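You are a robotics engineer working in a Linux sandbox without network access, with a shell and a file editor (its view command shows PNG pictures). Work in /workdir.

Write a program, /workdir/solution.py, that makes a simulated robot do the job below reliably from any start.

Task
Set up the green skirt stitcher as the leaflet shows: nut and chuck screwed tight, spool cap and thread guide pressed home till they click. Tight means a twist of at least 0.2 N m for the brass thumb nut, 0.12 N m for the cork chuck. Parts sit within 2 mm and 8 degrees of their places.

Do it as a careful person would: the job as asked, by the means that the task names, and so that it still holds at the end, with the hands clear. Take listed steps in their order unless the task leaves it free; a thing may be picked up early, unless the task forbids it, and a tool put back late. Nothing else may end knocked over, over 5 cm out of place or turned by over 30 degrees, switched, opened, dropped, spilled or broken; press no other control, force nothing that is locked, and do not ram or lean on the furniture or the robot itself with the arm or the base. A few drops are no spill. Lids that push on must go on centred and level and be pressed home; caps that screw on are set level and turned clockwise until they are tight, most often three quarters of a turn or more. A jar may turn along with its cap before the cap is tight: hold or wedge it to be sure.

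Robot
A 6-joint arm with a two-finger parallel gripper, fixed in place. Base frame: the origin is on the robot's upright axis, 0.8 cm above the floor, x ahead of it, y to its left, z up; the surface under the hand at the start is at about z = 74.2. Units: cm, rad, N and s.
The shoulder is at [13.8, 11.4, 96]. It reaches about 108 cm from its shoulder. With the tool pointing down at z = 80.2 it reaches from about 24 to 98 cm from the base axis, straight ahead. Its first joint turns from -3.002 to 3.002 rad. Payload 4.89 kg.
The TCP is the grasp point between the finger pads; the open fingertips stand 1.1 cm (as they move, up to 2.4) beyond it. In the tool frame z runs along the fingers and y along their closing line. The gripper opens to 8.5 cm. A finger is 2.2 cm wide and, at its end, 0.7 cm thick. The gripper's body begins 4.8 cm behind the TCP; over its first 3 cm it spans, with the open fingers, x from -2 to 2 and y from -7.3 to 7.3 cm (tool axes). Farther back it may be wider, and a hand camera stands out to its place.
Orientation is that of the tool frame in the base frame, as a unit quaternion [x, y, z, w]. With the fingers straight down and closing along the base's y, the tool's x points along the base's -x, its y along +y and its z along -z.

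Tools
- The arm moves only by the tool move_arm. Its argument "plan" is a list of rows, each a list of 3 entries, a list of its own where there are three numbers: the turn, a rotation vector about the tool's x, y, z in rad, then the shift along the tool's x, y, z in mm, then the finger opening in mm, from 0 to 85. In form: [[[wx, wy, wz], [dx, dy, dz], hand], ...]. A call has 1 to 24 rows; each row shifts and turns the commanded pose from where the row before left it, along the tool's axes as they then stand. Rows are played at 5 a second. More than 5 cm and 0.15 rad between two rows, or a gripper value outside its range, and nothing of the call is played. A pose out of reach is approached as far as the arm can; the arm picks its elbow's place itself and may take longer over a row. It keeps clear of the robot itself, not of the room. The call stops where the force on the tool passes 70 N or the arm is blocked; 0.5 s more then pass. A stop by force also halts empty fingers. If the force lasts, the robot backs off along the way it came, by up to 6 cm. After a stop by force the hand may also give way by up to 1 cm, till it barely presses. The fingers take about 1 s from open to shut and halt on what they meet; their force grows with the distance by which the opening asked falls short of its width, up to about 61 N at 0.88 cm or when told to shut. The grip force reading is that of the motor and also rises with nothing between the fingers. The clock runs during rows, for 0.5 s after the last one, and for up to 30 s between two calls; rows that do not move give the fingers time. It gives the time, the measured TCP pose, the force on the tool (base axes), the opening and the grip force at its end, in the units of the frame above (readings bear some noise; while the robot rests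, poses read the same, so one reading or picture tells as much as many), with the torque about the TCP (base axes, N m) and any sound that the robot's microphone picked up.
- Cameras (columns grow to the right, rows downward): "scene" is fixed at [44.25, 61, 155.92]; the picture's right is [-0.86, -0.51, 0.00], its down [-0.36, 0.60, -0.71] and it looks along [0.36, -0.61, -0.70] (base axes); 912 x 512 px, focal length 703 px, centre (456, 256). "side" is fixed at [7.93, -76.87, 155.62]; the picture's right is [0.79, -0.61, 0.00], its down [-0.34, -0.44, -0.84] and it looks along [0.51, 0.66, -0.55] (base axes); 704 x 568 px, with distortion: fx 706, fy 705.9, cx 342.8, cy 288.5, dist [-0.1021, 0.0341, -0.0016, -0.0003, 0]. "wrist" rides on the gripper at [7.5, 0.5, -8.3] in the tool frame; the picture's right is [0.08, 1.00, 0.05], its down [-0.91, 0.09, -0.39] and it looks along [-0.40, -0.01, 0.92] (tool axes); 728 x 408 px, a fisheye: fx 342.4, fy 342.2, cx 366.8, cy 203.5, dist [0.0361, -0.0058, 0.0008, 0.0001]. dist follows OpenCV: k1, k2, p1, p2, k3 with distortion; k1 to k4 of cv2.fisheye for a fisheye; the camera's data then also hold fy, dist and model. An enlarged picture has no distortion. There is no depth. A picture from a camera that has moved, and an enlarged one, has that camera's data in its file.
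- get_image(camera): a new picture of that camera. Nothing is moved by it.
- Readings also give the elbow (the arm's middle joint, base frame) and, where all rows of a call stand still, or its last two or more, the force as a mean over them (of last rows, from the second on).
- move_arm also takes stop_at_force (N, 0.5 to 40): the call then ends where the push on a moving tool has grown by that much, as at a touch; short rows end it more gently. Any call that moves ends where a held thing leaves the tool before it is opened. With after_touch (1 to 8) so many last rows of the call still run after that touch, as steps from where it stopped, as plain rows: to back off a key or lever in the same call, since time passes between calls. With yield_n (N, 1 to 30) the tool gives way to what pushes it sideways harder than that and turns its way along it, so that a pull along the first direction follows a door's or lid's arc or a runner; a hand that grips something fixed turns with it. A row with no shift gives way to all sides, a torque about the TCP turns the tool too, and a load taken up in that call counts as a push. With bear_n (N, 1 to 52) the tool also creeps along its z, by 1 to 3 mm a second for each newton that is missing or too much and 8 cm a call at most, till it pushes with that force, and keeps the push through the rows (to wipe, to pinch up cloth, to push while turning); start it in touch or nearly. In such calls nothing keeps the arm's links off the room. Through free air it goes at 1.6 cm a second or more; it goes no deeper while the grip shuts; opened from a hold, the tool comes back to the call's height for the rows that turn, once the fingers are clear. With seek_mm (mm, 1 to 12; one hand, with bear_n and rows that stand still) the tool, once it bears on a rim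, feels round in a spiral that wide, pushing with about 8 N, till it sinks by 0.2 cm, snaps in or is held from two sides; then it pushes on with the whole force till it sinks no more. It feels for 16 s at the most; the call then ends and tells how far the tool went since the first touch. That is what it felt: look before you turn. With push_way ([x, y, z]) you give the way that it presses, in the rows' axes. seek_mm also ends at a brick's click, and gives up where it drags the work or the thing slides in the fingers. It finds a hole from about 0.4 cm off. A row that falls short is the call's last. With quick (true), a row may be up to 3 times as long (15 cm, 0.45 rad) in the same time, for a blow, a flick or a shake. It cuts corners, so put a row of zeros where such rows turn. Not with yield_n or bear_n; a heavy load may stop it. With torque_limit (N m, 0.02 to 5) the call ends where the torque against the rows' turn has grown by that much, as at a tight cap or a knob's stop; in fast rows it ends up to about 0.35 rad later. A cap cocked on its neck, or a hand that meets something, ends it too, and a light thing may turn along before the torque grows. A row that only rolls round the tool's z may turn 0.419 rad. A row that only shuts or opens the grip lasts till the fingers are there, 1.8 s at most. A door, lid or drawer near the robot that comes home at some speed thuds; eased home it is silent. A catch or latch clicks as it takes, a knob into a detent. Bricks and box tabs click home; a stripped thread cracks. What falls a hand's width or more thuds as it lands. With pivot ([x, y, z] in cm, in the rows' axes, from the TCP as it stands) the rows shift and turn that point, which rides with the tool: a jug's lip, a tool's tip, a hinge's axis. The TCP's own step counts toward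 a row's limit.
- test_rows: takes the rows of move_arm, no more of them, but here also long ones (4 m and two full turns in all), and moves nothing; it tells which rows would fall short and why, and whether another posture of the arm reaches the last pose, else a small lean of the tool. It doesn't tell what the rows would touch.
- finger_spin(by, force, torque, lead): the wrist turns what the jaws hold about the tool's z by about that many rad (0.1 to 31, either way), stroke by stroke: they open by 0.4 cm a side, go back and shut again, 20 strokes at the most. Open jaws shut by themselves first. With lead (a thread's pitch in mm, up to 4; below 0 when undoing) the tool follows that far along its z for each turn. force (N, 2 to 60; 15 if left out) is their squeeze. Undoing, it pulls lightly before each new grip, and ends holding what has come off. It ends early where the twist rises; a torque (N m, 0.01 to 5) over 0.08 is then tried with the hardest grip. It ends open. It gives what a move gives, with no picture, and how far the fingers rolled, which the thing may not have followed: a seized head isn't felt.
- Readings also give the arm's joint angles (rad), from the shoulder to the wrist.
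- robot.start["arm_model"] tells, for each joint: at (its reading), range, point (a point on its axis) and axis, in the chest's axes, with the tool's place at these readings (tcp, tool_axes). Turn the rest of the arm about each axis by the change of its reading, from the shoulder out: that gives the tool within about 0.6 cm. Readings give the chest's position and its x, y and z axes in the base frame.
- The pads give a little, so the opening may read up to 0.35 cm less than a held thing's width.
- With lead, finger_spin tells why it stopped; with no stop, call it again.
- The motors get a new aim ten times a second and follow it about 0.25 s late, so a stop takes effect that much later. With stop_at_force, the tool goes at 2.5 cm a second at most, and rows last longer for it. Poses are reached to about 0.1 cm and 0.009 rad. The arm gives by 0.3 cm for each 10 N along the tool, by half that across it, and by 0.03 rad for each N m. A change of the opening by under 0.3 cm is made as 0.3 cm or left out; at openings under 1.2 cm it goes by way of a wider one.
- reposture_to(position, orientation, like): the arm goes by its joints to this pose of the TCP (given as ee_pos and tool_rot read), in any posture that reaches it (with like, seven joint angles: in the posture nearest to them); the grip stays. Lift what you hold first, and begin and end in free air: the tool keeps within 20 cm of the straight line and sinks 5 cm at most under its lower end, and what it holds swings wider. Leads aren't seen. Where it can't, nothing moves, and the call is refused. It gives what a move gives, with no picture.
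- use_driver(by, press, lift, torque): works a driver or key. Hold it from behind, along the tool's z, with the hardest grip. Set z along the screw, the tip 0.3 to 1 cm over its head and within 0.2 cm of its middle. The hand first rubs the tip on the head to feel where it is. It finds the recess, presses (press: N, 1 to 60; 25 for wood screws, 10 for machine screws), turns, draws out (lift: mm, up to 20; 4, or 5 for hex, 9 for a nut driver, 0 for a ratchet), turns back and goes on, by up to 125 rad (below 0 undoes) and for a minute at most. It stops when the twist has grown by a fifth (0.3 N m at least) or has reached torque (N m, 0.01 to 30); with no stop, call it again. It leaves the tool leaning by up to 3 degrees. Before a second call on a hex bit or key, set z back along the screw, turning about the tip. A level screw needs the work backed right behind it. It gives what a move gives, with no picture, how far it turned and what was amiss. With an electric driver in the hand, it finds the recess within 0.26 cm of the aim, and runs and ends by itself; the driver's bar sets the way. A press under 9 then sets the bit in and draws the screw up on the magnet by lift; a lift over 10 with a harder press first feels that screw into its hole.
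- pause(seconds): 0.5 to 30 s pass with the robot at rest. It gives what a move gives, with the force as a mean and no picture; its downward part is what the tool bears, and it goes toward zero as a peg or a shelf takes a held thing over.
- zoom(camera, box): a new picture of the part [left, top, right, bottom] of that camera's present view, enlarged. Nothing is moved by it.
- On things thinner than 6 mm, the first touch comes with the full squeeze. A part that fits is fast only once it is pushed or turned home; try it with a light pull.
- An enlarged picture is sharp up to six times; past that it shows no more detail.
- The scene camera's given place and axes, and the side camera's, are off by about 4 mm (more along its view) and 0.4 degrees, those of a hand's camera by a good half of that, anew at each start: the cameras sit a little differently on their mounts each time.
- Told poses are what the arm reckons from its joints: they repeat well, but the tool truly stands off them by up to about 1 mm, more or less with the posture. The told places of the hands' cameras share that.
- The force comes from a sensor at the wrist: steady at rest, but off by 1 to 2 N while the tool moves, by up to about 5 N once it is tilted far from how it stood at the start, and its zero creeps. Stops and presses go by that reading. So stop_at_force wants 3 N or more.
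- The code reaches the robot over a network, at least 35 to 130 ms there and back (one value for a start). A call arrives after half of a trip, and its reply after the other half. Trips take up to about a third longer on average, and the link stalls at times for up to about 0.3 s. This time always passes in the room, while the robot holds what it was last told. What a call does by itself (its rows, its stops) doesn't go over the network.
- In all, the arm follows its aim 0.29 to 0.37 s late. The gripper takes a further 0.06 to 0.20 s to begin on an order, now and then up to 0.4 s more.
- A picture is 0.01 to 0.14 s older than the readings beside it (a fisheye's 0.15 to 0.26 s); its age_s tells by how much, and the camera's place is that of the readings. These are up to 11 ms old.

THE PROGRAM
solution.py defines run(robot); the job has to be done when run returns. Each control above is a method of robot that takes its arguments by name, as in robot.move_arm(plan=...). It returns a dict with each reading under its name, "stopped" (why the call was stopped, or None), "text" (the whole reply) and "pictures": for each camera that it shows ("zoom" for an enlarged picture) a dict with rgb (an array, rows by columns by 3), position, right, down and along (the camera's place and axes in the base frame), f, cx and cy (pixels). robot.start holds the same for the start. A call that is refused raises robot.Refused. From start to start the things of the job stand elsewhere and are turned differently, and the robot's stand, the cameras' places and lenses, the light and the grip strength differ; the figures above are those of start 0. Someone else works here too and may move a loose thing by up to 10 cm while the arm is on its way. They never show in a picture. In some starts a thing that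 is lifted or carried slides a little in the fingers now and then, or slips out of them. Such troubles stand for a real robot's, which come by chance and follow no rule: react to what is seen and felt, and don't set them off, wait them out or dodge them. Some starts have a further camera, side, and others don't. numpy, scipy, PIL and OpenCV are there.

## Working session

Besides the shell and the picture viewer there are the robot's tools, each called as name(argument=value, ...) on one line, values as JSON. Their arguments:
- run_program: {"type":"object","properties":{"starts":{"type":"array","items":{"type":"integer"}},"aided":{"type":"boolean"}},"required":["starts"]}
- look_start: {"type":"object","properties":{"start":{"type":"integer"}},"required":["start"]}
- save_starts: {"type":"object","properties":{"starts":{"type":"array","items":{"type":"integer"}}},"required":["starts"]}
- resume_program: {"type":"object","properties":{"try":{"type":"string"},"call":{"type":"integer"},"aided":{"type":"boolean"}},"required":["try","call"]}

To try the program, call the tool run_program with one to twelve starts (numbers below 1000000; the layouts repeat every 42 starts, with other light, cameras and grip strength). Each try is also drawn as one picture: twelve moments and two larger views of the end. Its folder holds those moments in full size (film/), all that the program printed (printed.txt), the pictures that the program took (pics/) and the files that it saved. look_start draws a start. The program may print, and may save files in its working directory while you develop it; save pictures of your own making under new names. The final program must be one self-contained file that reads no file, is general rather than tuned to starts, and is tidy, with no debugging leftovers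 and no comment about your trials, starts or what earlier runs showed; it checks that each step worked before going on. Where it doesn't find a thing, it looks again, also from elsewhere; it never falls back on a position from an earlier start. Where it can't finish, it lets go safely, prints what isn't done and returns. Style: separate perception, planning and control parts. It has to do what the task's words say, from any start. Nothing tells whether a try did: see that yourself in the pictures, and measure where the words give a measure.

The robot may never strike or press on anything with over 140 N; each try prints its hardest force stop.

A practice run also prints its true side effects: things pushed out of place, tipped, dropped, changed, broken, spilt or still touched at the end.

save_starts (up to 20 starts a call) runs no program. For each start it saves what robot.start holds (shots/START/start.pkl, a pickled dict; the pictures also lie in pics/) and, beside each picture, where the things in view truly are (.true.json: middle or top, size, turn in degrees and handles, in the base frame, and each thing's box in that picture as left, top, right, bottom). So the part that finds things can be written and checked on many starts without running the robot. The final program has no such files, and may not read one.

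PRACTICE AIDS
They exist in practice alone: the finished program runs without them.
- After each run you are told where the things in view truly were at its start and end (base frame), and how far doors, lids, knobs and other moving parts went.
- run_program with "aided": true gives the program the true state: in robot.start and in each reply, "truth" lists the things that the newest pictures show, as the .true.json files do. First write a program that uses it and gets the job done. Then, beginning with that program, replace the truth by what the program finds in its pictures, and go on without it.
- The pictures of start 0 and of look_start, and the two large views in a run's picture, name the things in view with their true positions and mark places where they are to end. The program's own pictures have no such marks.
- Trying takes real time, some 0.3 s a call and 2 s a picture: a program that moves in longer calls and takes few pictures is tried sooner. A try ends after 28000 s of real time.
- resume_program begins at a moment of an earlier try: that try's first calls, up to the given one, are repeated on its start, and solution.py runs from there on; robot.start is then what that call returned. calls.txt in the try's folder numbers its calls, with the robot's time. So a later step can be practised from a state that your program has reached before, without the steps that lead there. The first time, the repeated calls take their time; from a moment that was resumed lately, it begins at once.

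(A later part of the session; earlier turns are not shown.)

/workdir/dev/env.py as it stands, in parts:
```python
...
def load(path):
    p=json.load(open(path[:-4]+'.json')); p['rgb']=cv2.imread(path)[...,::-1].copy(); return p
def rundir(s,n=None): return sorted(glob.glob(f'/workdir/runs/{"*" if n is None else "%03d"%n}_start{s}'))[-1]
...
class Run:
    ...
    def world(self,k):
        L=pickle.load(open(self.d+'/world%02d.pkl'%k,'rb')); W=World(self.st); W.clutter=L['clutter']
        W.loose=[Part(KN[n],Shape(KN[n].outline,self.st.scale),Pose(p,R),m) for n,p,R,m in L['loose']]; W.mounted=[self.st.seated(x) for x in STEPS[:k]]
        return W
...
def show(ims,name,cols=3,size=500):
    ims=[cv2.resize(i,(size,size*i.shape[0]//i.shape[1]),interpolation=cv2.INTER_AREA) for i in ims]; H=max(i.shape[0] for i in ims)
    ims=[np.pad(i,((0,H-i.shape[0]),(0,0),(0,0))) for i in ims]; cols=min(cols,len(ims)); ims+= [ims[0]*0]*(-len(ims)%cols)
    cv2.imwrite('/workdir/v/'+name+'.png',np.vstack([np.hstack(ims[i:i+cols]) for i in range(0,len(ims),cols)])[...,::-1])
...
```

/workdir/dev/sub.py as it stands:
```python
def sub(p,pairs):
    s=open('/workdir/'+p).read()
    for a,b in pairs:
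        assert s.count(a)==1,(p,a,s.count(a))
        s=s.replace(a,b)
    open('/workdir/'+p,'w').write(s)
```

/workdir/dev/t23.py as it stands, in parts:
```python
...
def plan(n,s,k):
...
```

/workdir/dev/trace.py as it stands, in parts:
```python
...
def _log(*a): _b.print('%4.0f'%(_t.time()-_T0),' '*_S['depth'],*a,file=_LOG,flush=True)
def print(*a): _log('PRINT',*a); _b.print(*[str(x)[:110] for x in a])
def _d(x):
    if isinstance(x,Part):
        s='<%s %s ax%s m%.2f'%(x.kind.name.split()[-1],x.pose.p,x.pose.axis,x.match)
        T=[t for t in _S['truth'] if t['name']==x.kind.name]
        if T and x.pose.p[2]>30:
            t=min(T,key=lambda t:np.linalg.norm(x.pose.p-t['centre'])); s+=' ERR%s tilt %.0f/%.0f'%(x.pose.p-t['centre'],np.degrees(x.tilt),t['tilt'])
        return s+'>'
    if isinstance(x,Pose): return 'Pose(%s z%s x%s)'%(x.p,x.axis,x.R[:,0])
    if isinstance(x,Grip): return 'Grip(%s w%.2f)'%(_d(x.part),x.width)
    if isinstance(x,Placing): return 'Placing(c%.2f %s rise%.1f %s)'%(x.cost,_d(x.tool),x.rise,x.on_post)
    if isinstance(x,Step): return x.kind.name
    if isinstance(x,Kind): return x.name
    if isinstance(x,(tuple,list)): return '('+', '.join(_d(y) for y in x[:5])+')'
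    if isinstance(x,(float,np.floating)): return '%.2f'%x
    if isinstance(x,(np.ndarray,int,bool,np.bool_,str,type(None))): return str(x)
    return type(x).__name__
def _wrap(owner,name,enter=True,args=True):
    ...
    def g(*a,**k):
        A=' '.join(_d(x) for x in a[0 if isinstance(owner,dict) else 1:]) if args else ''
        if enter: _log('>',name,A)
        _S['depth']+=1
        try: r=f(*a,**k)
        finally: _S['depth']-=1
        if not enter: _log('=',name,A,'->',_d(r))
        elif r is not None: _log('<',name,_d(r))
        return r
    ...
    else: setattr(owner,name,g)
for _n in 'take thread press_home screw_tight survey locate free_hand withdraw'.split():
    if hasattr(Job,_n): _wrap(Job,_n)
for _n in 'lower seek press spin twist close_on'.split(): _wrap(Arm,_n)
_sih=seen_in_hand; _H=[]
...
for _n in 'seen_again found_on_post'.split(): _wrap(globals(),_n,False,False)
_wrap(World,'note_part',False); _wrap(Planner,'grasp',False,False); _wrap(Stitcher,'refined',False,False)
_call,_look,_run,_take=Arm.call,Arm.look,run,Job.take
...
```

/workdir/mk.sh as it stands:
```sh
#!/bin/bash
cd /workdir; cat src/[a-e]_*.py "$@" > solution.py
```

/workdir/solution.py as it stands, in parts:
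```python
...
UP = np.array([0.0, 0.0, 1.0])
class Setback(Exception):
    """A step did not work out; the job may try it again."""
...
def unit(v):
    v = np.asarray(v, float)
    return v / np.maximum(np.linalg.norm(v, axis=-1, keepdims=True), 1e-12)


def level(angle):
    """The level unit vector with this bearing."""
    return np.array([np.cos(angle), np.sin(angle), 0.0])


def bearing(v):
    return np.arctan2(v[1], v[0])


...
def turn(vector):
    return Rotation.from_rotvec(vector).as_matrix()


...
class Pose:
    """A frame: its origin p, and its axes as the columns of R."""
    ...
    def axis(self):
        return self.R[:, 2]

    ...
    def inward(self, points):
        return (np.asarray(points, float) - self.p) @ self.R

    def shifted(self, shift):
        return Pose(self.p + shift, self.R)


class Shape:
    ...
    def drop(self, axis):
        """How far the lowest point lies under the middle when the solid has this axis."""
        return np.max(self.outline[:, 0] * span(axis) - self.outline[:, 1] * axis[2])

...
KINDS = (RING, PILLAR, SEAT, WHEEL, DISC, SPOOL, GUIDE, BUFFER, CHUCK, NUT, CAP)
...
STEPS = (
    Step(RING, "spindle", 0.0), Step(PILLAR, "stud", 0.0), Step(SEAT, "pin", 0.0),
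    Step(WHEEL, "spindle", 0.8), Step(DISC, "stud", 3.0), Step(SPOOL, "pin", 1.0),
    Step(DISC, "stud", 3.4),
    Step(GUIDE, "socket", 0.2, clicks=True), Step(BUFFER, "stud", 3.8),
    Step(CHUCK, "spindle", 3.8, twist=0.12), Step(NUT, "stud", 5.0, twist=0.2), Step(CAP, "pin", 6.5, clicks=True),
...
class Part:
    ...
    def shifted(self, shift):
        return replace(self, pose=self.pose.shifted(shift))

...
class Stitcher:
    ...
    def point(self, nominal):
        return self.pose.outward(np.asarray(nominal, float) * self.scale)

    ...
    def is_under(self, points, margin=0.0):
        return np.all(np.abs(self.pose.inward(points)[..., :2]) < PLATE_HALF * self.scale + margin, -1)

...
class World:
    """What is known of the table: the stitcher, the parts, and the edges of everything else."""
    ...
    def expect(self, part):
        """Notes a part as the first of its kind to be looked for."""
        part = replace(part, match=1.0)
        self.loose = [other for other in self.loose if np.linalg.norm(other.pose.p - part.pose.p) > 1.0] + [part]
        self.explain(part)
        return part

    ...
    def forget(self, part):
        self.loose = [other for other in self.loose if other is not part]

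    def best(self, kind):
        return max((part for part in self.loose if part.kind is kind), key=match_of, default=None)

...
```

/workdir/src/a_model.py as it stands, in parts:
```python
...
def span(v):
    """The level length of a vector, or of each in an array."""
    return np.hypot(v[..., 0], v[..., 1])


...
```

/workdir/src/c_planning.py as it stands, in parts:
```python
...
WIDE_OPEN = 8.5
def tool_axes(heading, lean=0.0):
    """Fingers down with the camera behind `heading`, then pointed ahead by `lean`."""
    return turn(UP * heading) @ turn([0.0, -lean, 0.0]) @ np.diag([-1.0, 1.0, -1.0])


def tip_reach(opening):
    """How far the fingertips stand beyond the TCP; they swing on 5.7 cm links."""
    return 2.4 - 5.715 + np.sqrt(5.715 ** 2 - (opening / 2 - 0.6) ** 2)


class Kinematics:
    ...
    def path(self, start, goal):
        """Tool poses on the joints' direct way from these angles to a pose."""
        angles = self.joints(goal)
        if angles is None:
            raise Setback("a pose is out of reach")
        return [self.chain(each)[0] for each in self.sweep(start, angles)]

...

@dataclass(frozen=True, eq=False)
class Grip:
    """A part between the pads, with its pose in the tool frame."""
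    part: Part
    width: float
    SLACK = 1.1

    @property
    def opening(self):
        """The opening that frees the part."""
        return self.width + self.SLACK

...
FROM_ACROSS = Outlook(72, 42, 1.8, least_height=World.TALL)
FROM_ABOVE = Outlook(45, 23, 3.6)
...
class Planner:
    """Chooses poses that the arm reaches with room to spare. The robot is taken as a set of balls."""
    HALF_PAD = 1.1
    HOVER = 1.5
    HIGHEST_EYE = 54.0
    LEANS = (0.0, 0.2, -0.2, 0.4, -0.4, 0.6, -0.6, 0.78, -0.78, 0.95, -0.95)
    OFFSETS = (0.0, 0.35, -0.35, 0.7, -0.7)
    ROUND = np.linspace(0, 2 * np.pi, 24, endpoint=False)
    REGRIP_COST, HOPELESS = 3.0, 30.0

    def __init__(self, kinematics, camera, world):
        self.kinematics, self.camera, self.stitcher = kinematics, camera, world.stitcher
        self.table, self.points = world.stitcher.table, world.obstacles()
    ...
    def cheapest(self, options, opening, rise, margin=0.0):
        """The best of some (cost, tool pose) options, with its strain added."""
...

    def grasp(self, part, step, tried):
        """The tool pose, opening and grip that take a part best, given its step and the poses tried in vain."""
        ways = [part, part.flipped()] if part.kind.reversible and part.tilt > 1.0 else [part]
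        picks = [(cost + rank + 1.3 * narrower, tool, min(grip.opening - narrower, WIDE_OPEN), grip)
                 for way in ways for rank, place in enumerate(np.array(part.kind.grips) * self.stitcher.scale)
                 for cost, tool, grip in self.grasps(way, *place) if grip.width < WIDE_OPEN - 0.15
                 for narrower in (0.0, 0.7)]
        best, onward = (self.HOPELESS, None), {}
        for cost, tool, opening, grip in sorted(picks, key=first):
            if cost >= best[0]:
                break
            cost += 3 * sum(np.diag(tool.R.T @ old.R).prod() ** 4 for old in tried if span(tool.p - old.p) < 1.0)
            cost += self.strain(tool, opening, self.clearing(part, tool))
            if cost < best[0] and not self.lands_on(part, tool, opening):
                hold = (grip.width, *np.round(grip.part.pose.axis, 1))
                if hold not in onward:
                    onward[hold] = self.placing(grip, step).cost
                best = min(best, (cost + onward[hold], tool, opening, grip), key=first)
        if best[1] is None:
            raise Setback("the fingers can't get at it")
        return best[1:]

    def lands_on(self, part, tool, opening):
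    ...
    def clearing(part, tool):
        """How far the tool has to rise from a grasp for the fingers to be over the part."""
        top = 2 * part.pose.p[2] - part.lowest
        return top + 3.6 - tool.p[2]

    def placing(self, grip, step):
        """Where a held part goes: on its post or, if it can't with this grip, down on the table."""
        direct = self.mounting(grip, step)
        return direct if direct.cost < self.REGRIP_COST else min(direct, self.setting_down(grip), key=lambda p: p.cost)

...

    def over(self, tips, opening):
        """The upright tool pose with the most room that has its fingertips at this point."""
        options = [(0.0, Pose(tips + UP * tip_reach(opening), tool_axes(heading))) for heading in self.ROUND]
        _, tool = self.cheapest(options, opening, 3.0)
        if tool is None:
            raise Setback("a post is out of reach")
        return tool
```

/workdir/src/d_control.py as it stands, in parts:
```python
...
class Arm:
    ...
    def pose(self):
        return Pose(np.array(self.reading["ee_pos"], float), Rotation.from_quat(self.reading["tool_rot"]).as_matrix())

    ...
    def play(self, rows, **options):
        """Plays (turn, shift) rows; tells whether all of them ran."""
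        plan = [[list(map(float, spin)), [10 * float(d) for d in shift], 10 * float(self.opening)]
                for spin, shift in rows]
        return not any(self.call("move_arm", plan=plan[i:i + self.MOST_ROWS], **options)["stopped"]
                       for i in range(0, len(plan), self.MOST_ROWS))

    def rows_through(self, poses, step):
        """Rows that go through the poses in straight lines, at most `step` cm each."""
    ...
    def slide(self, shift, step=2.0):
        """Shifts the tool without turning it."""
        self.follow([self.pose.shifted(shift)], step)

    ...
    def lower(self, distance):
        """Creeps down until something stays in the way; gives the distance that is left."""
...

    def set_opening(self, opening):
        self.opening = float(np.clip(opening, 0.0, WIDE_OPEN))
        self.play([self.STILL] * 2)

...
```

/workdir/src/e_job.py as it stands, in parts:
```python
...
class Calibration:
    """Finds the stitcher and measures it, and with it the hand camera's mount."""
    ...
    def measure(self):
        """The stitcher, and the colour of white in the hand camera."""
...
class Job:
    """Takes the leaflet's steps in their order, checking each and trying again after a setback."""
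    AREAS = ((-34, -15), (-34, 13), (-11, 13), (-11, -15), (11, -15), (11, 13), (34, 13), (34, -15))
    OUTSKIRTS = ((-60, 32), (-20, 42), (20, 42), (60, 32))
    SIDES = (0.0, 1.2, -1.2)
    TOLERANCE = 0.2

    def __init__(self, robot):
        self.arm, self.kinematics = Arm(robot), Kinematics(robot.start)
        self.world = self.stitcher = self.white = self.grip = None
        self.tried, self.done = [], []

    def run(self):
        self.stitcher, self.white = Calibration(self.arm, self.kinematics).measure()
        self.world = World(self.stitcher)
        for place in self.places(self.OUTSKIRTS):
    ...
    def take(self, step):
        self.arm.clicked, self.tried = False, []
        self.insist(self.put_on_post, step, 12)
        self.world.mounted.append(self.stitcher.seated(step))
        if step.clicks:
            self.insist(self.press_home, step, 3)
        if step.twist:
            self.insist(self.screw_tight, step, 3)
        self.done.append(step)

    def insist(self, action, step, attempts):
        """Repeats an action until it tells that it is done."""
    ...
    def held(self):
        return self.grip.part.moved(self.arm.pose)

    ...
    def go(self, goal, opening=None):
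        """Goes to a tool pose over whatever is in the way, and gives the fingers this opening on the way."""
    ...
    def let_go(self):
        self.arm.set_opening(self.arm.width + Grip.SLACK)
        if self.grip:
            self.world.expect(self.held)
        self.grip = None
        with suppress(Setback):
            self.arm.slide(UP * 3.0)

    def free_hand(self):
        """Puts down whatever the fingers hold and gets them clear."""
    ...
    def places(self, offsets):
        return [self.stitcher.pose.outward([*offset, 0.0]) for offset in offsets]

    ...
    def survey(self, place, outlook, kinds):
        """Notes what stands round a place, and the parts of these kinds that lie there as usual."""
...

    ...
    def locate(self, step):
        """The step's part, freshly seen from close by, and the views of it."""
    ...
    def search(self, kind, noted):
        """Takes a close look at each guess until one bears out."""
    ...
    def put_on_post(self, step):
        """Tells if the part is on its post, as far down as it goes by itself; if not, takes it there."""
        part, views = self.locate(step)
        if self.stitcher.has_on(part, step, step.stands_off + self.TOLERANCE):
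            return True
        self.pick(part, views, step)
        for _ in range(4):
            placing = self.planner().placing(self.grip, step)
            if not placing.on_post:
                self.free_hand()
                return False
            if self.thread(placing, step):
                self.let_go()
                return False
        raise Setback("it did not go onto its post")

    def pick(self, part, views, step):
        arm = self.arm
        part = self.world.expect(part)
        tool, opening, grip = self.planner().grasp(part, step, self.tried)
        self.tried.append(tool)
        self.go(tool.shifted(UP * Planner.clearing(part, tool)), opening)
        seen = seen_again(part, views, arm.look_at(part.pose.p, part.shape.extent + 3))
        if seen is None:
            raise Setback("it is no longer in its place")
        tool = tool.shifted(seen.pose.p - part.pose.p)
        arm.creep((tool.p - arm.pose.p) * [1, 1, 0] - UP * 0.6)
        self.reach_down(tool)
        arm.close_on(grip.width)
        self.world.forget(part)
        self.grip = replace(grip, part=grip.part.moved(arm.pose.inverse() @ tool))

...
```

```bash
cd /workdir/dev && export OMP_NUM_THREADS=1 && python - <<'E'
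from sub import sub
sub('src/c_planning.py',[('''@dataclass(frozen=True, eq=False)
class Placing:''','''@dataclass(frozen=True, eq=False)
class Picking:
    """Where the tool takes a part, the opening with which it comes down, and the grip that it gets."""
    cost: float
    tool: Pose = None
    opening: float = WIDE_OPEN
    grip: Grip = None


@dataclass(frozen=True, eq=False)
class Placing:'''),
('''def tip_reach(opening):''','''def cost_of(plan):
    return plan.cost


def tip_reach(opening):'''),
('key=lambda p: p.cost','key=cost_of'),
('''    def grasp(self, part, step, tried):
        """The tool pose, opening and grip that take a part best, given its step and the poses tried in vain."""''',
'''    def picking(self, part, step, tried):
        """The best way to take a part, given its step and the tool poses that were tried in vain."""'''),
('''        best, onward = (self.HOPELESS, None), {}
        for cost, tool, opening, grip in sorted(picks, key=first):
            if cost >= best[0]:''','''        best, onward = Picking(self.HOPELESS), {}
        for cost, tool, opening, grip in sorted(picks, key=first):
            if cost >= best.cost:'''),
('if cost < best[0] and not self.lands_on','if cost < best.cost and not self.lands_on'),
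('''                best = min(best, (cost + onward[hold], tool, opening, grip), key=first)
        if best[1] is None:
            raise Setback("the fingers can't get at it")
        return best[1:]
''','''                best = min(best, Picking(cost + onward[hold], tool, opening, grip), key=cost_of)
        return best
'''),
('''    def over(self, tips, opening):
        """The upright tool pose with the most room that has its fingertips at this point."""
        options = [(0.0, Pose(tips + UP * tip_reach(opening), tool_axes(heading))) for heading in self.ROUND]
        _, tool = self.cheapest(options, opening, 3.0)
        if tool is None:
            raise Setback("a post is out of reach")
        return tool
''','''    def over(self, tips, opening, cost=lambda heading: 0.0):
        """The upright tool pose with the most room and the least cost that has its fingertips at this point."""
        options = [(cost(heading), Pose(tips + UP * tip_reach(opening), tool_axes(heading))) for heading in self.ROUND]
        _, tool = self.cheapest(options, opening, 3.0)
        if tool is None:
            raise Setback("it is out of reach")
        return tool

    def dragging(self, part):
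        """The tool pose with the closed fingertips on top of a part, and the shift that gives it the most room."""
        skin, walls = part.skin, cKDTree(self.points[self.points[:, 2] > part.lowest + 0.3])

        def tightness(heading):
            return 20 * np.exp(-walls.query(skin[::4] + level(heading) * self.DRAG / 2)[0]).mean()

        tool = self.over(skin[skin[:, 2] > skin[:, 2].max() - 0.1].mean(0), 0.0, tightness)
        return tool, -tool.R[:, 0] * self.DRAG
'''),
('''    HOVER = 1.5
''','''    HOVER, DRAG = 1.5, 2.0
''')])
sub('src/d_control.py',[('''    def set_opening(self, opening):''','''    def drag(self, shift):
        """Shifts the tool slowly while it bears lightly on what is under it."""
        self.play([self.STILL] * 3 + self.rows_through([self.pose.shifted(shift)], 0.2), bear_n=4)

    def set_opening(self, opening):''')])
sub('src/e_job.py',[('''        self.tried, self.done = [], []
''','''        self.tried, self.drags, self.done = [], 0, []
'''),('''        self.arm.clicked, self.tried = False, []
''','''        self.arm.clicked, self.tried, self.drags = False, [], 0
'''),
('''    TOLERANCE = 0.2
''','''    TOLERANCE = 0.2
    WEDGED, PATIENCE = 13.0, 5.0
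'''),
('''        self.pick(part, views, step)
        for _''','''        part = self.world.expect(part)
        picking = self.planner().picking(part, step, self.tried)
        if picking.cost > self.WEDGED + self.PATIENCE * self.drags:
            self.draw_clear(part)
            return False
        self.pick(part, views, picking)
        for _'''),
('''    def pick(self, part, views, step):
        arm = self.arm
        part = self.world.expect(part)
        tool, opening, grip = self.planner().grasp(part, step, self.tried)
        self.tried.append(tool)
        self.go(tool.shifted(UP * Planner.clearing(part, tool)), opening)
''','''    def draw_clear(self, part):
        """Rolls or drags a part out of a tight spot with a light touch on its top."""
        self.drags += 1
        self.world.forget(part)
        planner = self.planner()
        self.world.expect(part)
        tool, shift = planner.dragging(part)
        self.go(tool.shifted(UP * 2.0), 0.0)
        if self.arm.lower(2.0) < 0.5:
            self.arm.drag(shift)
        self.arm.slide(UP * 3.0)

    def pick(self, part, views, picking):
        arm, tool, grip = self.arm, picking.tool, picking.grip
        if tool is None:
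            raise Setback("the fingers can't get at it")
        self.tried.append(tool)
        self.go(tool.shifted(UP * Planner.clearing(part, tool)), picking.opening)
''')])
sub('dev/trace.py',[("_wrap(Planner,'grasp',False,False)","_wrap(Planner,'picking',False,False)"),
("    if isinstance(x,Step):","    if isinstance(x,Picking): return _d((x.tool,x.opening,x.grip))+' c%.1f'%x.cost\n    if isinstance(x,Step):"),
("'take thread press_home","'take draw_clear thread press_home"),("'lower seek press","'lower drag seek press"),
("        if not enter: _log('=',name,","        if not enter: _log('=',name.replace('picking','grasp'),")])
E
cat > wedge.py <<'E'

def _truth(job,kind):
    T=job.arm.robot.get_image(camera='wrist').get('truth',[]); T=[t for t in T if t['name']==kind.name]
    return [(job.stitcher.pose.inward(t['centre'])[:2]+[0,6.25*job.stitcher.scale],t['tilt']) for t in T][:1]
class _Picked(Exception): pass
def _jobrun(self):
    self.stitcher, self.white = Calibration(self.arm, self.kinematics).measure(); st=self.stitcher; arm=self.arm
    self.world = World(st)
    for place in self.places(self.OUTSKIRTS): self.survey(place, FROM_ACROSS, ())
    for place in self.places(self.AREAS): self.survey(place, FROM_ABOVE, KINDS)
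    step=STEPS[7]; _pick=Job.pick
    def pk(self,*a): _pick(self,*a); raise _Picked()
    Job.pick=pk
    for alpha in (None,-0.28,0.28,3.14-.18,3.14+.18,0.0):
        if alpha is not None:
          try:
            P=self.planner(); held=self.held; opts=[]
            for along in range(-11,12,2):
              for side in (-1,1):
                spot=st.point([along,side*6.25,0])+st.pose.R[:,1]*side*3.5; spot[2]=st.table+held.shape.drop(held.pose.axis)+0.05
                R=turn(UP*(st.values[3]+alpha-bearing(held.pose.axis)))@arm.pose.R
                room=cKDTree(P.points[~st.is_under(P.points,.5)&(P.points[:,2]>st.table+.5)][:,:2]).query(spot[:2])[0]
                opts.append((max(7-room,0)+(side>0),Pose(spot-R@self.grip.part.pose.p,R)))
            c,tool=P.cheapest(opts,self.grip.opening,3.0); self.go(tool.shifted(UP*3)); arm.lower(3.1); self.let_go()
            for _ in range(4):
                self.tried=[]; part,_v=self.locate(step); sk=st.pose.inward(part.skin); side=np.sign(sk[0,1]); gap=np.abs(sk[:,1]).min()-6.25*st.scale
                self.world.expect(part)
                if gap<0.25: break
                way=unit(np.cross(UP,part.pose.axis)); way*=-side*np.sign(way@st.pose.R[:,1]); d=min(2*gap,3.6)
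                top=part.skin[part.skin[:,2]>part.skin[:,2].max()-.1].mean(0)-way*d/4
                tool=self.planner().cheapest([(0,Pose(top+UP*tip_reach(0),tool_axes(bearing(way)+k))) for k in (0,np.pi)],0.0,3.0)[1]
                self.go(tool.shifted(UP*2),0.0); arm.lower(2.0); arm.drag(way*d); arm.slide(UP*3)
            print('alpha %.2f gap %.2f angle %.0f'%(alpha,gap,np.degrees(np.arcsin(side*part.pose.axis@st.pose.R[:,1]))))
          except Setback as e: print('setup',e); self.free_hand()
        self.tried,self.drags=[],0
        try: self.insist(self.put_on_post,step,8)
        except _Picked: print('  picked w %.1f tries %d drags %d'%(self.grip.width,len(self.tried),self.drags))
    self.free_hand()
    out=[]
    for k in (0,2,8,9,10,11):
        self.tried=[]; part,_v=self.locate(STEPS[k]); part=self.world.expect(part); a=_truth(self,part.kind)
        try: self.draw_clear(part)
        except Setback as e: print(e); self.free_hand(); continue
        arm.opening=8.5; arm.slide(UP*5); b=_truth(self,part.kind)
        if a and b: out.append('%s %.1f/%d'%(part.kind.name.split()[-1],np.linalg.norm(a[0][0]-b[0][0]),b[0][1]))
    print(*out)
Job.run=_jobrun
E
cd ..; ./mk.sh dev/trace.py dev/wedge.py; python -c "exec(open('solution.py').read().split('import builtins')[0])"; awk 'length>120{print FILENAME": "FNR": "length}' src/*.py
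```

```text
(no output)
```

run_program(starts=[29,4200,21004], aided=true)

```text
start 29: the program ran to its end; ended at 1077 s after 602 calls; force stops 0; side effects: none; picture: runs/033_start29/film.png
truly, at the start (base frame, cm): spool seat middle [53.1, 26.6, 76.4], turned -70.0 degrees; thread spool middle [77.7, 61.6, 78.7], turned -167.0 degrees; brass pillar middle [76.5, 41.5, 77.4], turned 7.0 degrees; tension disc middle [65.1, 15.9, 77.9], turned 99.0 degrees; tension disc middle [65.4, 9.1, 77.9], turned -79.0 degrees; tension buffer middle [43.4, 19.5, 76.5], turned -53.0 degrees; bronze ring middle [41.6, 47.8, 76.3], turned 138.0 degrees; hand wheel middle [69.0, 57.4, 77.4], turned -48.0 degrees; spool cap middle [58.0, 38.8, 76.6], turned -134.0 degrees; brass thumb nut middle [81.4, 43.0, 76.6], turned -56.0 degrees; thread guide middle [62.2, 23.7, 76.7], turned -159.0 degrees; cork chuck middle [79.0, 36.0, 77.3], turned -21.0 degrees; parts board middle [73.2, 12.8, 77.2], turned -87.0 degrees
truly, at the end (base frame, cm): spool seat middle [55.1, 27.1, 76.4], turned -70.0 degrees; thread spool middle [77.7, 61.6, 78.7], turned -167.0 degrees; brass pillar middle [76.5, 41.5, 77.4], turned 7.0 degrees; tension disc middle [65.1, 15.9, 77.9], turned 99.0 degrees; tension disc middle [65.4, 9.1, 77.9], turned -79.0 degrees; tension buffer middle [43.4, 19.5, 76.5], turned -52.0 degrees; bronze ring middle [43.3, 48.7, 76.3], turned 138.0 degrees; hand wheel middle [69.0, 57.4, 77.4], turned -48.0 degrees; spool cap middle [56.1, 39.4, 76.6], turned -134.0 degrees; brass thumb nut middle [83.0, 43.9, 76.6], turned -56.0 degrees; thread guide middle [39.8, 61.2, 76.7], turned -134.0 degrees; cork chuck middle [80.9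, 35.9, 77.3], turned -27.0 degrees; parts board middle [73.2, 12.8, 77.2], turned -87.0 degrees; leaflet middle [101.1, 42.6, 89.1], turned -79.0 degrees; yellow disc middle [60.8, -0.1, 77.8], turned 83.0 degrees; steel washer middle [68.0, -1.1, 77.8], turned 83.0 degrees
  picked w 6.2 tries 1 drags 0
alpha -0.28 gap 0.01 angle 14
  picked w 1.9 tries 1 drags 1
alpha 0.28 gap -0.04 angle 13
  picked w 1.9 tries 1 drags 1
alpha 2.96 gap -0.02 angle -5
  picked w 6.2 tries 1 drags 0
alpha 3.32 gap 0.01 angle 7
  picked w 1.9 tries 1 drags 1
alpha 0.00 gap -0.02 angle 6
  picked w 6.2 tries 1 drags 0
ring 1.9/0 seat 2.1/0 buffer 0.0/0 chuck 1.9/0 nut 1.8/0 cap 2.0/0
Not done: bronze ring, brass pillar, spool seat, hand wheel, tension disc, thread spool, tension disc, thread

start 4200: the program ran to its end; ended at 1043 s after 572 calls; force stops 0; side effects: stitcher chuck was dropped, not set down; picture: runs/033_start4200/film.png
truly, at the start (base frame, cm): spool seat middle [99.3, 1.6, 74.7], turned -141.0 degrees; thread spool middle [103.0, 34.1, 76.9], turned -14.0 degrees; brass pillar middle [90.0, 7.7, 75.7], turned 135.0 degrees; tension disc middle [70.8, -15.2, 76.2], turned 77.0 degrees; tension disc middle [70.7, -21.6, 76.2], turned -101.0 degrees; tension buffer middle [57.6, -14.8, 74.8], turned 166.0 degrees; bronze ring middle [69.6, 10.2, 74.6], turned 180.0 degrees; hand wheel middle [88.5, 25.0, 75.7], turned 179.0 degrees; spool cap middle [65.0, -0.4, 74.9], turned 60.0 degrees; brass thumb nut middle [74.6, -27.6, 74.9], turned -14.0 degrees; thread guide middle [81.4, -21.8, 75.8], turned 123.0 degrees; cork chuck middle [67.5, 17.1, 75.5], turned -127.0 degrees; yellow disc middle [57.5, -23.7, 76.1], turned 46.0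 degrees; steel washer middle [62.7, -28.7, 76.1], turned 46.0 degrees; parts board middle [78.3, -18.6, 75.4], turned -91.0 degrees; peg board middle [63.2, -29.1, 75.4], turned -134.0 degrees
truly, at the end (base frame, cm): spool seat middle [99.3, 1.6, 74.7], turned -141.0 degrees; thread spool middle [103.0, 34.1, 76.9], turned -14.0 degrees; brass pillar middle [90.0, 7.7, 75.7], turned 135.0 degrees; tension disc middle [70.8, -15.2, 76.2], turned 77.0 degrees; tension disc middle [70.7, -21.6, 76.2], turned -101.0 degrees; tension buffer middle [57.6, -14.8, 74.8], turned 166.0 degrees; bronze ring middle [67.9, 9.2, 74.6], turned 180.0 degrees; hand wheel middle [88.5, 25.0, 75.7], turned 179.0 degrees; spool cap middle [64.5, -2.2, 74.9], turned 61.0 degrees; brass thumb nut middle [74.6, -29.4, 74.9], turned -18.0 degrees; thread guide middle [61.5, 31.8, 75.0], turned 2.0 degrees; cork chuck middle [75.1, -33.6, 75.5], turned 138.0 degrees; parts board middle [78.3, -18.6, 75.4], turned -91.0 degrees; leaflet middle [114.9, 6.9, 86.5], turned -101.0 degrees; yellow disc middle [57.5, -23.7, 76.1], turned 46.0 degrees; steel washer middle [62.7, -28.7, 76.1], turned 46.0 degrees
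  picked w 1.4 tries 1 drags 0
alpha -0.28 gap -0.01 angle -19
  picked w 5.9 tries 1 drags 0
alpha 0.28 gap 0.25 angle 4
  picked w 5.9 tries 1 drags 0
alpha 2.96 gap -0.05 angle 10
  picked w 1.8 tries 1 drags 1
alpha 3.32 gap -0.01 angle -10
  picked w 5.9 tries 1 drags 0
alpha 0.00 gap -0.13 angle 2
  picked w 5.9 tries 1 drags 0
it is out of reach
ring 2.0/0 buffer 0.0/0 chuck 2.0/0 nut 1.8/0 cap 1.9/0
Not done: bronze ring, brass pillar, spool seat, hand wheel, tension disc, thread spool, tension disc, thread

start 21004: the program ran to its end; ended at 923 s after 581 calls; force stops 0; side effects: none; picture: runs/033_start21004/film.png
truly, at the start (base frame, cm): spool seat middle [80.0, 51.8, 74.5], turned -107.0 degrees; thread spool middle [88.2, 40.4, 76.6], turned -87.0 degrees; brass pillar middle [93.3, 5.9, 75.4], turned 117.0 degrees; tension disc middle [74.2, -3.2, 75.9], turned 75.0 degrees; tension disc middle [73.6, -9.1, 75.9], turned -107.0 degrees; tension buffer middle [79.9, -5.4, 75.3], turned 62.0 degrees; bronze ring middle [72.9, 14.2, 74.4], turned 38.0 degrees; hand wheel middle [81.4, 43.3, 75.4], turned -22.0 degrees; spool cap middle [96.1, 37.9, 74.7], turned -34.0 degrees; brass thumb nut middle [93.1, 12.0, 74.7], turned 165.0 degrees; thread guide middle [93.4, 0.6, 74.8], turned -43.0 degrees; cork chuck middle [95.2, 43.1, 75.3], turned 68.0 degrees
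truly, at the end (base frame, cm): spool seat middle [79.9, 53.8, 74.5], turned -107.0 degrees; thread spool middle [88.2, 40.4, 76.6], turned -87.0 degrees; brass pillar middle [93.3, 5.9, 75.4], turned 117.0 degrees; tension disc middle [74.7, -3.3, 75.9], turned 75.0 degrees; tension disc middle [74.2, -9.2, 75.9], turned -107.0 degrees; tension buffer middle [80.4, -5.5, 75.3], turned 62.0 degrees; bronze ring middle [71.2, 15.2, 74.4], turned 38.0 degrees; hand wheel middle [81.4, 43.3, 75.4], turned -22.0 degrees; spool cap middle [96.1, 37.9, 74.7], turned -34.0 degrees; brass thumb nut middle [95.0, 12.5, 74.7], turned 165.0 degrees; thread guide middle [63.5, 27.6, 76.7], turned 178.0 degrees; cork chuck middle [95.2, 43.1, 75.3], turned 68.0 degrees; leaflet middle [116.0, 19.5, 88.3], turned -93.0 degrees; parts board middle [81.4, -6.9, 75.2], turned -95.0 degrees
  picked w 1.7 tries 1 drags 0
alpha -0.28 gap -0.02 angle 14
  picked w 1.7 tries 1 drags 2
alpha 0.28 gap 0.09 angle 16
  picked w 1.7 tries 1 drags 1
alpha 2.96 gap -0.04 angle -11
  picked w 5.4 tries 1 drags 0
alpha 3.32 gap -0.04 angle 10
  picked w 1.7 tries 1 drags 1
setup a move ended early (stopped in row 4: the held thing left the tool; the commanded pose is now the measured one
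  picked w 1.7 tries 1 drags 0
it is out of reach
it is out of reach
ring 2.0/0 seat 2.0/0 buffer 0.5/0 nut 2.0/0
Not done: bronze ring, brass pillar, spool seat, hand wheel, tension disc, thread spool, tension disc, thread
```

```bash
cd /workdir/dev && export OMP_NUM_THREADS=1 && awk '/> draw_clear <chuck/{f=1} f{print; n++} n>16{exit}' ../runs/033_start4200/log.txt | cut -c1-170; python - <<'E'
from env import *
import re
R=Run.__new__(Run); R.d=rundir(4200,33); R.files=sorted(glob.glob(R.d+'/pics/*_zoom.png'),key=lambda f:int(os.path.basename(f).split('_')[0]))
L=open(R.d+'/log.txt').read().split('> draw_clear <chuck')[1]; i=int(re.search(r'\. pic (\d+)',L).group(1))
show([load(R.files[i])['rgb']],'ch',cols=1,size=450)
E
```

```text
1009  > draw_clear <chuck [67.58 17.06 75.53] ax[-0. -0.  1.] m1.00 ERR[ 0.08 -0.04  0.03] tilt 0/0>
1011   . move 10  t 975.0 [67.63, 17.08, 81.27] F [0.4, -0.8, 0.6] Tz 0.01 w 0.0 32.2 j6 -1.25   
1011   > lower 2.00
1012    . move 10 {'stop_at_force': 6.0} t 977.7 [67.55, 17.06, 79.3] F [0.3, -1.0, 1.1] Tz 0.01 w 0.0 32.3 j6 -1.248   
1012   < lower 0.00
1012   > drag [ 0.52  1.93 -0.  ]
1016    . move 13 {'bear_n': 4} t 981.1 [68.08, 18.99, 78.01] F [0.5, -1.2, 0.5] Tz 0.0 w 0.0 30.3 j6 -1.218   
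1017   . move 2  t 982.3 [68.1, 18.96, 81.0] F [0.6, -0.8, -0.3] Tz -0.01 w 0.0 31.3 j6 -1.218   
1019  . move 3  t 983.7 [68.12, 18.94, 85.99] F [0.5, -0.5, 0.3] Tz -0.03 w 0.03 0.0 j6 -1.218   
1020  > locate brass thumb nut
1023   . move 15  t 987.8 [73.93, -27.4, 91.57] F [0.6, -0.4, 0.3] Tz -0.01 w 0.08 0.0 j6 -0.003   
1025   . pic 129
1026   . move 1  t 990.2 [77.58, -27.5, 91.51] F [0.0, -1.1, 0.5] Tz -0.01 w 0.08 0.2 j6 0.024   
1028   . pic 130
1029   . move 1  t 992.6 [75.67, -30.54, 91.6] F [0.3, -0.8, 0.5] Tz -0.01 w 0.08 0.0 j6 -0.028   
1031   . pic 131
1034  < locate (<nut [ 74.61 -27.67  75.07] ax[0. 0. 1.] m0.68 ERR[ 0.01 -0.07  0.17] tilt 0/0>, (View, View, View))
```

View /workdir/v/ch.png

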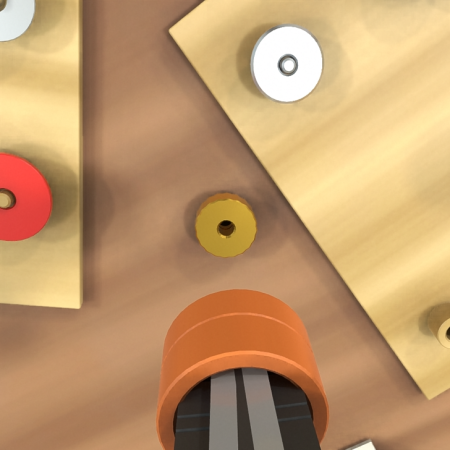

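```bash
cd /workdir/dev && export OMP_NUM_THREADS=1 && python - <<'E'
from sub import sub
sub('src/c_planning.py',[('''        """The tool pose with the closed fingertips on top of a part, and the shift that gives it the most room."""
        skin, walls = part.skin, cKDTree(self.points[self.points[:, 2] > part.lowest + 0.3])

        def tightness(heading):
            return 20 * np.exp(-walls.query(skin[::4] + level(heading) * self.DRAG / 2)[0]).mean()

        tool = self.over(skin[skin[:, 2] > skin[:, 2].max() - 0.1].mean(0), 0.0, tightness)
        return tool, -tool.R[:, 0] * self.DRAG
''','''        """The tool pose and opening that set the fingertips on a part's top, and the shift that gives it room."""
        skin = part.skin
        others = self.points[cKDTree(skin).query(self.points, distance_upper_bound=0.1)[0] > 0.01]
        walls = cKDTree(others[others[:, 2] > part.lowest + 0.3])

        def tightness(heading):
            return 20 * np.exp(-walls.query(skin[::4] + level(heading) * self.DRAG / 2)[0]).mean()

        top = skin[skin[:, 2] > skin[:, 2].max() - 0.1]
        opening = max(2 * span(top - top.mean(0)).min() - 0.6, 0.0)
        tool = self.over(top.mean(0), opening, tightness)
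        return tool, opening, -tool.R[:, 0] * self.DRAG
''')])
sub('src/e_job.py',[('''        self.world.forget(part)
        planner = self.planner()
        self.world.expect(part)
        tool, shift = planner.dragging(part)
        self.go(tool.shifted(UP * 2.0), 0.0)
''','''        tool, opening, shift = self.planner().dragging(part)
        self.go(tool.shifted(UP * 2.0), opening)
''')])
sub('dev/wedge.py',[('(None,-0.28,0.28,3.14-.18,3.14+.18,0.0)','(None,-0.28,0.28)'),('(0,2,8,9,10,11)','(0,9,10,11,3)')])
E
cd ..; ./mk.sh dev/trace.py dev/wedge.py; awk 'length>120{print FILENAME": "FNR": "length}' src/*.py; python dev/dig.py 31 | grep -v "mins\|is set up\|s cap: loc0.[6-9]. G(lean0.. w....) again.... T(c.... lean...) hand.... post.... loc.... <snap F[^>]*> post....$\|s guide: loc0.[5-9]. G(lean... w....) again.... T(c.... lean...) hand.... post.... loc.... <snap F[^>]*> post....$" | cut -c1-330 | grep -v "^ *[0-9]*s guide: loc0.65 G(lean0.6"
```

```text
## 031_start12602
   689s wheel: loc0.53 G(lean0.6 w3.00) again0.55 T(c0.63 lean0.6) hand0.47 post0.49@68 loc0.49@68
   1151s buffer: loc0.66 G(lean0.0 w1.94) again0.68 T(c0.08 lean0.0) hand0.35@98 post0.61 loc0.61
## 031_start16803
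   1049s guide: loc0.79 G(lean0.6 w1.44) again0.64 T(c1.32 lean0.9) hand0.28@97 SEEK <stopped in row 4: it sank and bears again, or is held from t F[-1.5  1.4 -1. ]> hand0.37 post0.64 loc0.64 <snap F[-1.5 -1.7 12.1]> post0.77
   1135s buffer: loc0.82 G(lean0.0 w1.86) again0.79 T(c0.12 lean0.0) hand0.41 SEEK <stopped in row 4: it sank and bears again, or is held from t F[-0.5 -0.7  1.3]> hand0.62 post0.71 loc0.71
## 031_start21004
   1027s buffer: loc0.71 G(lean0.0 w1.67) again0.71 T(c0.11 lean0.0) hand0.27@98 post0.66 loc0.66
## 031_start25205
   472s ring: loc0.77 G(lean0.2 w2.87) again0.75 T(c0.38 lean0.2) <thud  stopped in row 7: the held thing left the tool; the co F[0.1 0.7 0.7]> [512s @48 bronze ring: a move ended early (stopped in row 7: the held thing left the tool; the commanded pose ] free loc0.72 G(lean0.0 w2.87) again0.74 T(c0.32 lean0.0) <stopped in row 1
   720s seat: loc0.77 G(lean0.0 w4.21) again0.77 T(c0.24 lean0.0) <thud  stopped in row 5: the held thing left the tool; the co F[0.6 0.7 0.2]> [767s @70 spool seat: a move ended early (stopped in row 5: the held thing left the tool; the commanded pose i] free loc0.70 G(lean0.0 w4.21) again0.71 T(c0.29 lean0.0) hand0.73 post0.64
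   1351s nut: loc0.72 G(lean0.0 w2.55) again0.69 T(c0.83 lean0.7) <stopped in row 3: the held thing left the tool; the commande F[-0.1  0.2 -0.2]> [1371s @124 brass thumb nut: a move ended early (stopped in row 3: the held thing left the tool; the commanded p] free loc0.70 G(lean1.0 w2.55) again0.57 T(c0.67 lean0.6) hand0.60 SEE
## 031_start26
   1355s seat: loc0.77 G(lean0.0 w4.38) again:NONE@60 [1373s @60 spool seat: it is no longer in its place] free loc0.74 G(lean0.0 w4.38) again0.69 T(c0.32 lean0.0) hand0.71 post0.66 loc0.66
   1641s guide: loc0.72 G(lean1.0 w1.79) again0.55 T(c0.53 lean0.5) <stopped in row 3: the held thing left the tool; the commande F[0.3 0.4 1. ]> [1678s @94 thread guide: a move ended early (stopped in row 3: the held thing left the tool; the commanded pose] free loc0.41@103 G(lean0.6 w1.39) again0.55 T(c1.60 lean0.9) hand0.66 p
   1841s buffer: loc0.73 G(lean0.0 w1.79) again0.60 T(c0.08 lean0.0) <stopped in row 12: the held thing left the tool; the command F[ 0.7 -0.9 -0.5]> [1860s @111 tension buffer: a move ended early (stopped in row 12: the held thing left the tool; the commanded p] free loc0.72 G(lean0.0 w1.79) again0.68 T(c0.08 lean0.0) hand0.32@
   2023s nut: loc0.65 G(lean0.0 w2.65) again0.67 T(c0.08 lean0.0) <stopped in row 3: the held thing left the tool; the commande F[ 0.8 -0.2 -1.1]> [2040s @128 brass thumb nut: a move ended early (stopped in row 3: the held thing left the tool; the commanded p] free loc0.69 G(lean0.8 w2.65) again0.68 free loc0.70 G(lean0.8 w2.65)
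## 031_start27
   1026s guide: loc0.67 G(lean0.8 w1.78) again0.62 T(c0.86 lean0.7) hand0.62 post0.67 loc0.67 <snap  stopped in row 3: the force on the tool changed by as  F[ 0.8 -0.3 -0.3]> post0.78
   1095s buffer: loc0.77 G(lean0.0 w1.78) again0.80 T(c0.11 lean0.0) hand0.35@98 post0.70 loc0.70
## 031_start28
   623s wheel: loc0.66 G(lean0.0 w2.59) again0.57 T(c0.08 lean0.0) <stopped in row 3: the held thing left the tool; the commande F[ 0.3 -0.4 -0.7]> [724s @66 hand wheel: a move ended early (stopped in row 3: the held thing left the tool; the commanded pose i] free loc0.66 G(lean0.0 w2.59) again0.62 T(c0.08 lean0.0) hand0.59 post
   1114s buffer: loc0.76 G(lean0.0 w1.68) again0.72 T(c0.08 lean0.0) hand0.35@102 post0.69 loc0.69
## 031_start29
    [2361s @216 Not done: thread guide, tension buffer, cork chuck, brass thumb nut, spool cap.]
## 031_start30
   1147s buffer: loc0.78 G(lean0.0 w1.91) again0.72 T(c0.11 lean0.0) hand0.35@98 SEEK <stopped in row 4: it sank and bears again, or is held from t F[-0.3 -0.4  0.4]> hand0.54 post0.69 loc0.69
   1535s cap: loc0.74 G(lean0.2 w2.97) again0.73 T(c0.14 lean0.2) hand0.72 SEEK <stopped in row 4: it sank and bears again, or is held from t F[-0.9 -0.5  1.7]> hand0.68 post0.81 loc0.81 <snap F[-1.7 -1.2 32.4]> post0.78
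## 031_start31
   761s wheel: loc0.60 G(lean0.0 w2.98) again0.57 T(c0.08 lean0.0) hand0.51 post0.48@68 loc0.48@68
   1589s cap: loc0.82 G(lean0.0 w3.00) again:NONE@117 [1602s @117 spool cap: it is no longer in its place] free loc0.79 G(lean0.0 w3.00) again0.75 T(c0.08 lean0.0) hand0.73 post0.78 loc0.78 <snap F[ 0.6 -2.8 40.9]> post0.65
## 031_start4200
   795s seat: loc0.68 G(lean0.2 w4.44) again:NONE@60 [856s @60 spool seat: it is no longer in its place] free loc0.65 G(lean0.2 w4.44) again0.66 T(c0.30 lean0.2) hand0.80 post0.70 loc0.70
   930s wheel: loc0.67 G(lean0.0 w2.80) again0.63 T(c0.08 lean0.0) <stopped in row 3: the held thing left the tool; the commande F[ 0.1 -0.3  0. ]> [1026s @70 hand wheel: a move ended early (stopped in row 3: the held thing left the tool; the commanded pose i] free loc0.66 G(lean0.0 w2.80) again0.63 T(c0.08 lean0.0) hand0.62 pos
   1304s guide: loc0.63 G(lean0.6 w1.41) again0.64 T(c1.35 lean0.9) hand0.43 post0.57 loc0.57 <snap  stopped in row 11: the force on the tool changed by as F[ 0.8 -0.2  1.3]> post0.76
## 031_start8401
   449s ring: loc0.74 G(lean0.0 w2.90) again:NONE@48 [478s @48 bronze ring: it is no longer in its place] free loc0.76 G(lean0.2 w2.90) again0.64 T(c0.31 lean0.2) hand0.72 post0.56 loc0.56
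   995s guide: loc0.56 G(lean0.0 w1.74) again0.54 free loc0.48@97 G(lean1.0 w1.74) again0.52 T(c0.55 lean0.6) hand0.67 post0.66 loc0.66 <snap F[-2.3 -0.4 11.8]> post0.78
   1113s buffer: loc0.69 G(lean0.0 w1.74) again0.68 T(c0.08 lean0.0) hand0.30@106 post0.71 loc0.71
```

run_program(starts=[4200,29], aided=true)

```text
start 4200: the program ran to its end; ended at 648 s after 343 calls; force stops 0; side effects: none; picture: runs/034_start4200/film.png
truly, at the start (base frame, cm): spool seat middle [99.3, 1.6, 74.7], turned -141.0 degrees; thread spool middle [103.0, 34.1, 76.9], turned -14.0 degrees; brass pillar middle [90.0, 7.7, 75.7], turned 135.0 degrees; tension disc middle [70.8, -15.2, 76.2], turned 77.0 degrees; tension disc middle [70.7, -21.6, 76.2], turned -101.0 degrees; tension buffer middle [57.6, -14.8, 74.8], turned 166.0 degrees; bronze ring middle [69.6, 10.2, 74.6], turned 180.0 degrees; hand wheel middle [88.5, 25.0, 75.7], turned 179.0 degrees; spool cap middle [65.0, -0.4, 74.9], turned 60.0 degrees; brass thumb nut middle [74.6, -27.6, 74.9], turned -14.0 degrees; thread guide middle [81.4, -21.8, 75.8], turned 123.0 degrees; cork chuck middle [67.5, 17.1, 75.5], turned -127.0 degrees; yellow disc middle [57.5, -23.7, 76.1], turned 46.0 degrees; steel washer middle [62.7, -28.7, 76.1], turned 46.0 degrees; parts board middle [78.3, -18.6, 75.4], turned -91.0 degrees; peg board middle [63.2, -29.1, 75.4], turned -134.0 degrees
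truly, at the end (base frame, cm): spool seat middle [99.3, 1.6, 74.7], turned -141.0 degrees; thread spool middle [103.0, 34.1, 76.9], turned -14.0 degrees; brass pillar middle [90.0, 7.7, 75.7], turned 135.0 degrees; tension disc middle [70.8, -15.2, 76.2], turned 77.0 degrees; tension disc middle [70.7, -21.6, 76.2], turned -101.0 degrees; tension buffer middle [57.6, -14.8, 74.8], turned 166.0 degrees; bronze ring middle [69.6, 8.2, 74.6], turned 180.0 degrees; hand wheel middle [89.5, 26.7, 75.7], turned 179.0 degrees; spool cap middle [66.9, -0.3, 74.9], turned 60.0 degrees; brass thumb nut middle [74.6, -29.6, 74.9], turned -14.0 degrees; thread guide middle [61.7, 31.7, 77.1], turned 90.0 degrees; cork chuck middle [67.5, 19.1, 75.5], turned -127.0 degrees; parts board middle [78.3, -18.6, 75.4], turned -91.0 degrees; leaflet middle [114.9, 6.9, 86.5], turned -101.0 degrees; yellow disc middle [57.5, -23.7, 76.1], turned 46.0 degrees; steel washer middle [62.7, -28.7, 76.1], turned 46.0 degrees
  picked w 1.4 tries 1 drags 0
setup a move ended early (stopped in row 14: the held thing left the tool; the commanded pose is now the measured on
  picked w 1.4 tries 1 drags 0
alpha 0.28 gap -0.05 angle 22
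  picked w 1.8 tries 1 drags 0
ring 2.0/0 chuck 2.0/0 nut 2.0/0 cap 1.9/0 wheel 2.0/0
Not done: bronze ring, brass pillar, spool seat, hand wheel, tension disc, thread spool, tension disc, thread

start 29: the program ran to its end; ended at 719 s after 382 calls; force stops 0; side effects: none; picture: runs/034_start29/film.png
truly, at the start (base frame, cm): spool seat middle [53.1, 26.6, 76.4], turned -70.0 degrees; thread spool middle [77.7, 61.6, 78.7], turned -167.0 degrees; brass pillar middle [76.5, 41.5, 77.4], turned 7.0 degrees; tension disc middle [65.1, 15.9, 77.9], turned 99.0 degrees; tension disc middle [65.4, 9.1, 77.9], turned -79.0 degrees; tension buffer middle [43.4, 19.5, 76.5], turned -53.0 degrees; bronze ring middle [41.6, 47.8, 76.3], turned 138.0 degrees; hand wheel middle [69.0, 57.4, 77.4], turned -48.0 degrees; spool cap middle [58.0, 38.8, 76.6], turned -134.0 degrees; brass thumb nut middle [81.4, 43.0, 76.6], turned -56.0 degrees; thread guide middle [62.2, 23.7, 76.7], turned -159.0 degrees; cork chuck middle [79.0, 36.0, 77.3], turned -21.0 degrees; parts board middle [73.2, 12.8, 77.2], turned -87.0 degrees
truly, at the end (base frame, cm): spool seat middle [53.1, 26.6, 76.4], turned -70.0 degrees; thread spool middle [77.7, 61.6, 78.7], turned -167.0 degrees; brass pillar middle [76.5, 41.5, 77.4], turned 7.0 degrees; tension disc middle [65.1, 15.9, 77.9], turned 99.0 degrees; tension disc middle [65.4, 9.1, 77.9], turned -79.0 degrees; tension buffer middle [43.4, 19.5, 76.5], turned -53.0 degrees; bronze ring middle [50.4, 50.0, 76.3], turned 139.0 degrees; hand wheel middle [67.0, 57.4, 77.4], turned -48.0 degrees; spool cap middle [56.0, 39.4, 76.6], turned -134.0 degrees; brass thumb nut middle [83.3, 43.1, 76.6],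 turned -56.0 degrees; thread guide middle [39.2, 60.9, 76.7], turned -42.0 degrees; cork chuck middle [80.5, 35.2, 77.3], turned -21.0 degrees; parts board middle [73.2, 12.8, 77.2], turned -87.0 degrees; leaflet middle [101.1, 42.6, 89.1], turned -79.0 degrees; yellow disc middle [60.8, -0.1, 77.8], turned 83.0 degrees; steel washer middle [68.0, -1.1, 77.8], turned 83.0 degrees
  picked w 6.1 tries 1 drags 0
alpha -0.28 gap 0.00 angle 14
  picked w 1.9 tries 1 drags 1
alpha 0.28 gap -0.03 angle 14
  picked w 1.9 tries 1 drags 1
ring 9.1/0 chuck 1.7/0 nut 1.9/0 cap 2.1/0 wheel 2.0/0
Not done: bronze ring, brass pillar, spool seat, hand wheel, tension disc, thread spool, tension disc, thread
```

```bash
cd /workdir && awk '/> draw_clear <ring/{f=1} f{print; n++} n>8{exit}' runs/034_start29/log.txt | cut -c1-150; ./mk.sh dev/trace.py && python -c "print([42*(31+7*i)+l for i,l in enumerate([29,6,7,8,9,10,11,12,13,14,15,16])])"
```

```text
 526  > draw_clear <ring [41.61 47.77 76.16] ax[ 0. -0.  1.] m1.00 ERR[ 0.01 -0.03 -0.14] tilt 0/0>
 527   . move 8  t 565.8 [41.6, 47.77, 81.84] F [0.1, 0.0, -0.2] Tz 0.02 w 0.77 0.2 j6 0.707   
 528   . move 1  t 566.7 [41.62, 47.78, 81.02] F [-0.3, 0.5, 0.3] Tz 0.01 w 0.77 0.0 j6 0.7   
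 528   > lower 2.00
 529    . move 10 {'stop_at_force': 6.0} t 569.5 [41.64, 47.83, 79.05] F [-0.1, 0.7, -0.4] Tz 0.02 w 0.77 0.1 j6 0.7   
 529   < lower 0.00
 529   > drag [ 2. -0. -0.]
 531    . move 14 {'bear_n': 4} t 573.0 [43.57, 47.77, 78.25] F [-1.9, 0.8, 2.3] Tz 0.02 w 0.77 0.3 j6 0.677   
 532   . move 2  t 574.1 [43.63, 47.75, 81.11] F [0.0, 0.2, -0.5] Tz 0.0 w 0.77 0.0 j6 0.677   
[1331, 1602, 1897, 2192, 2487, 2782, 3077, 3372, 3667, 3962, 4257, 4552]
```

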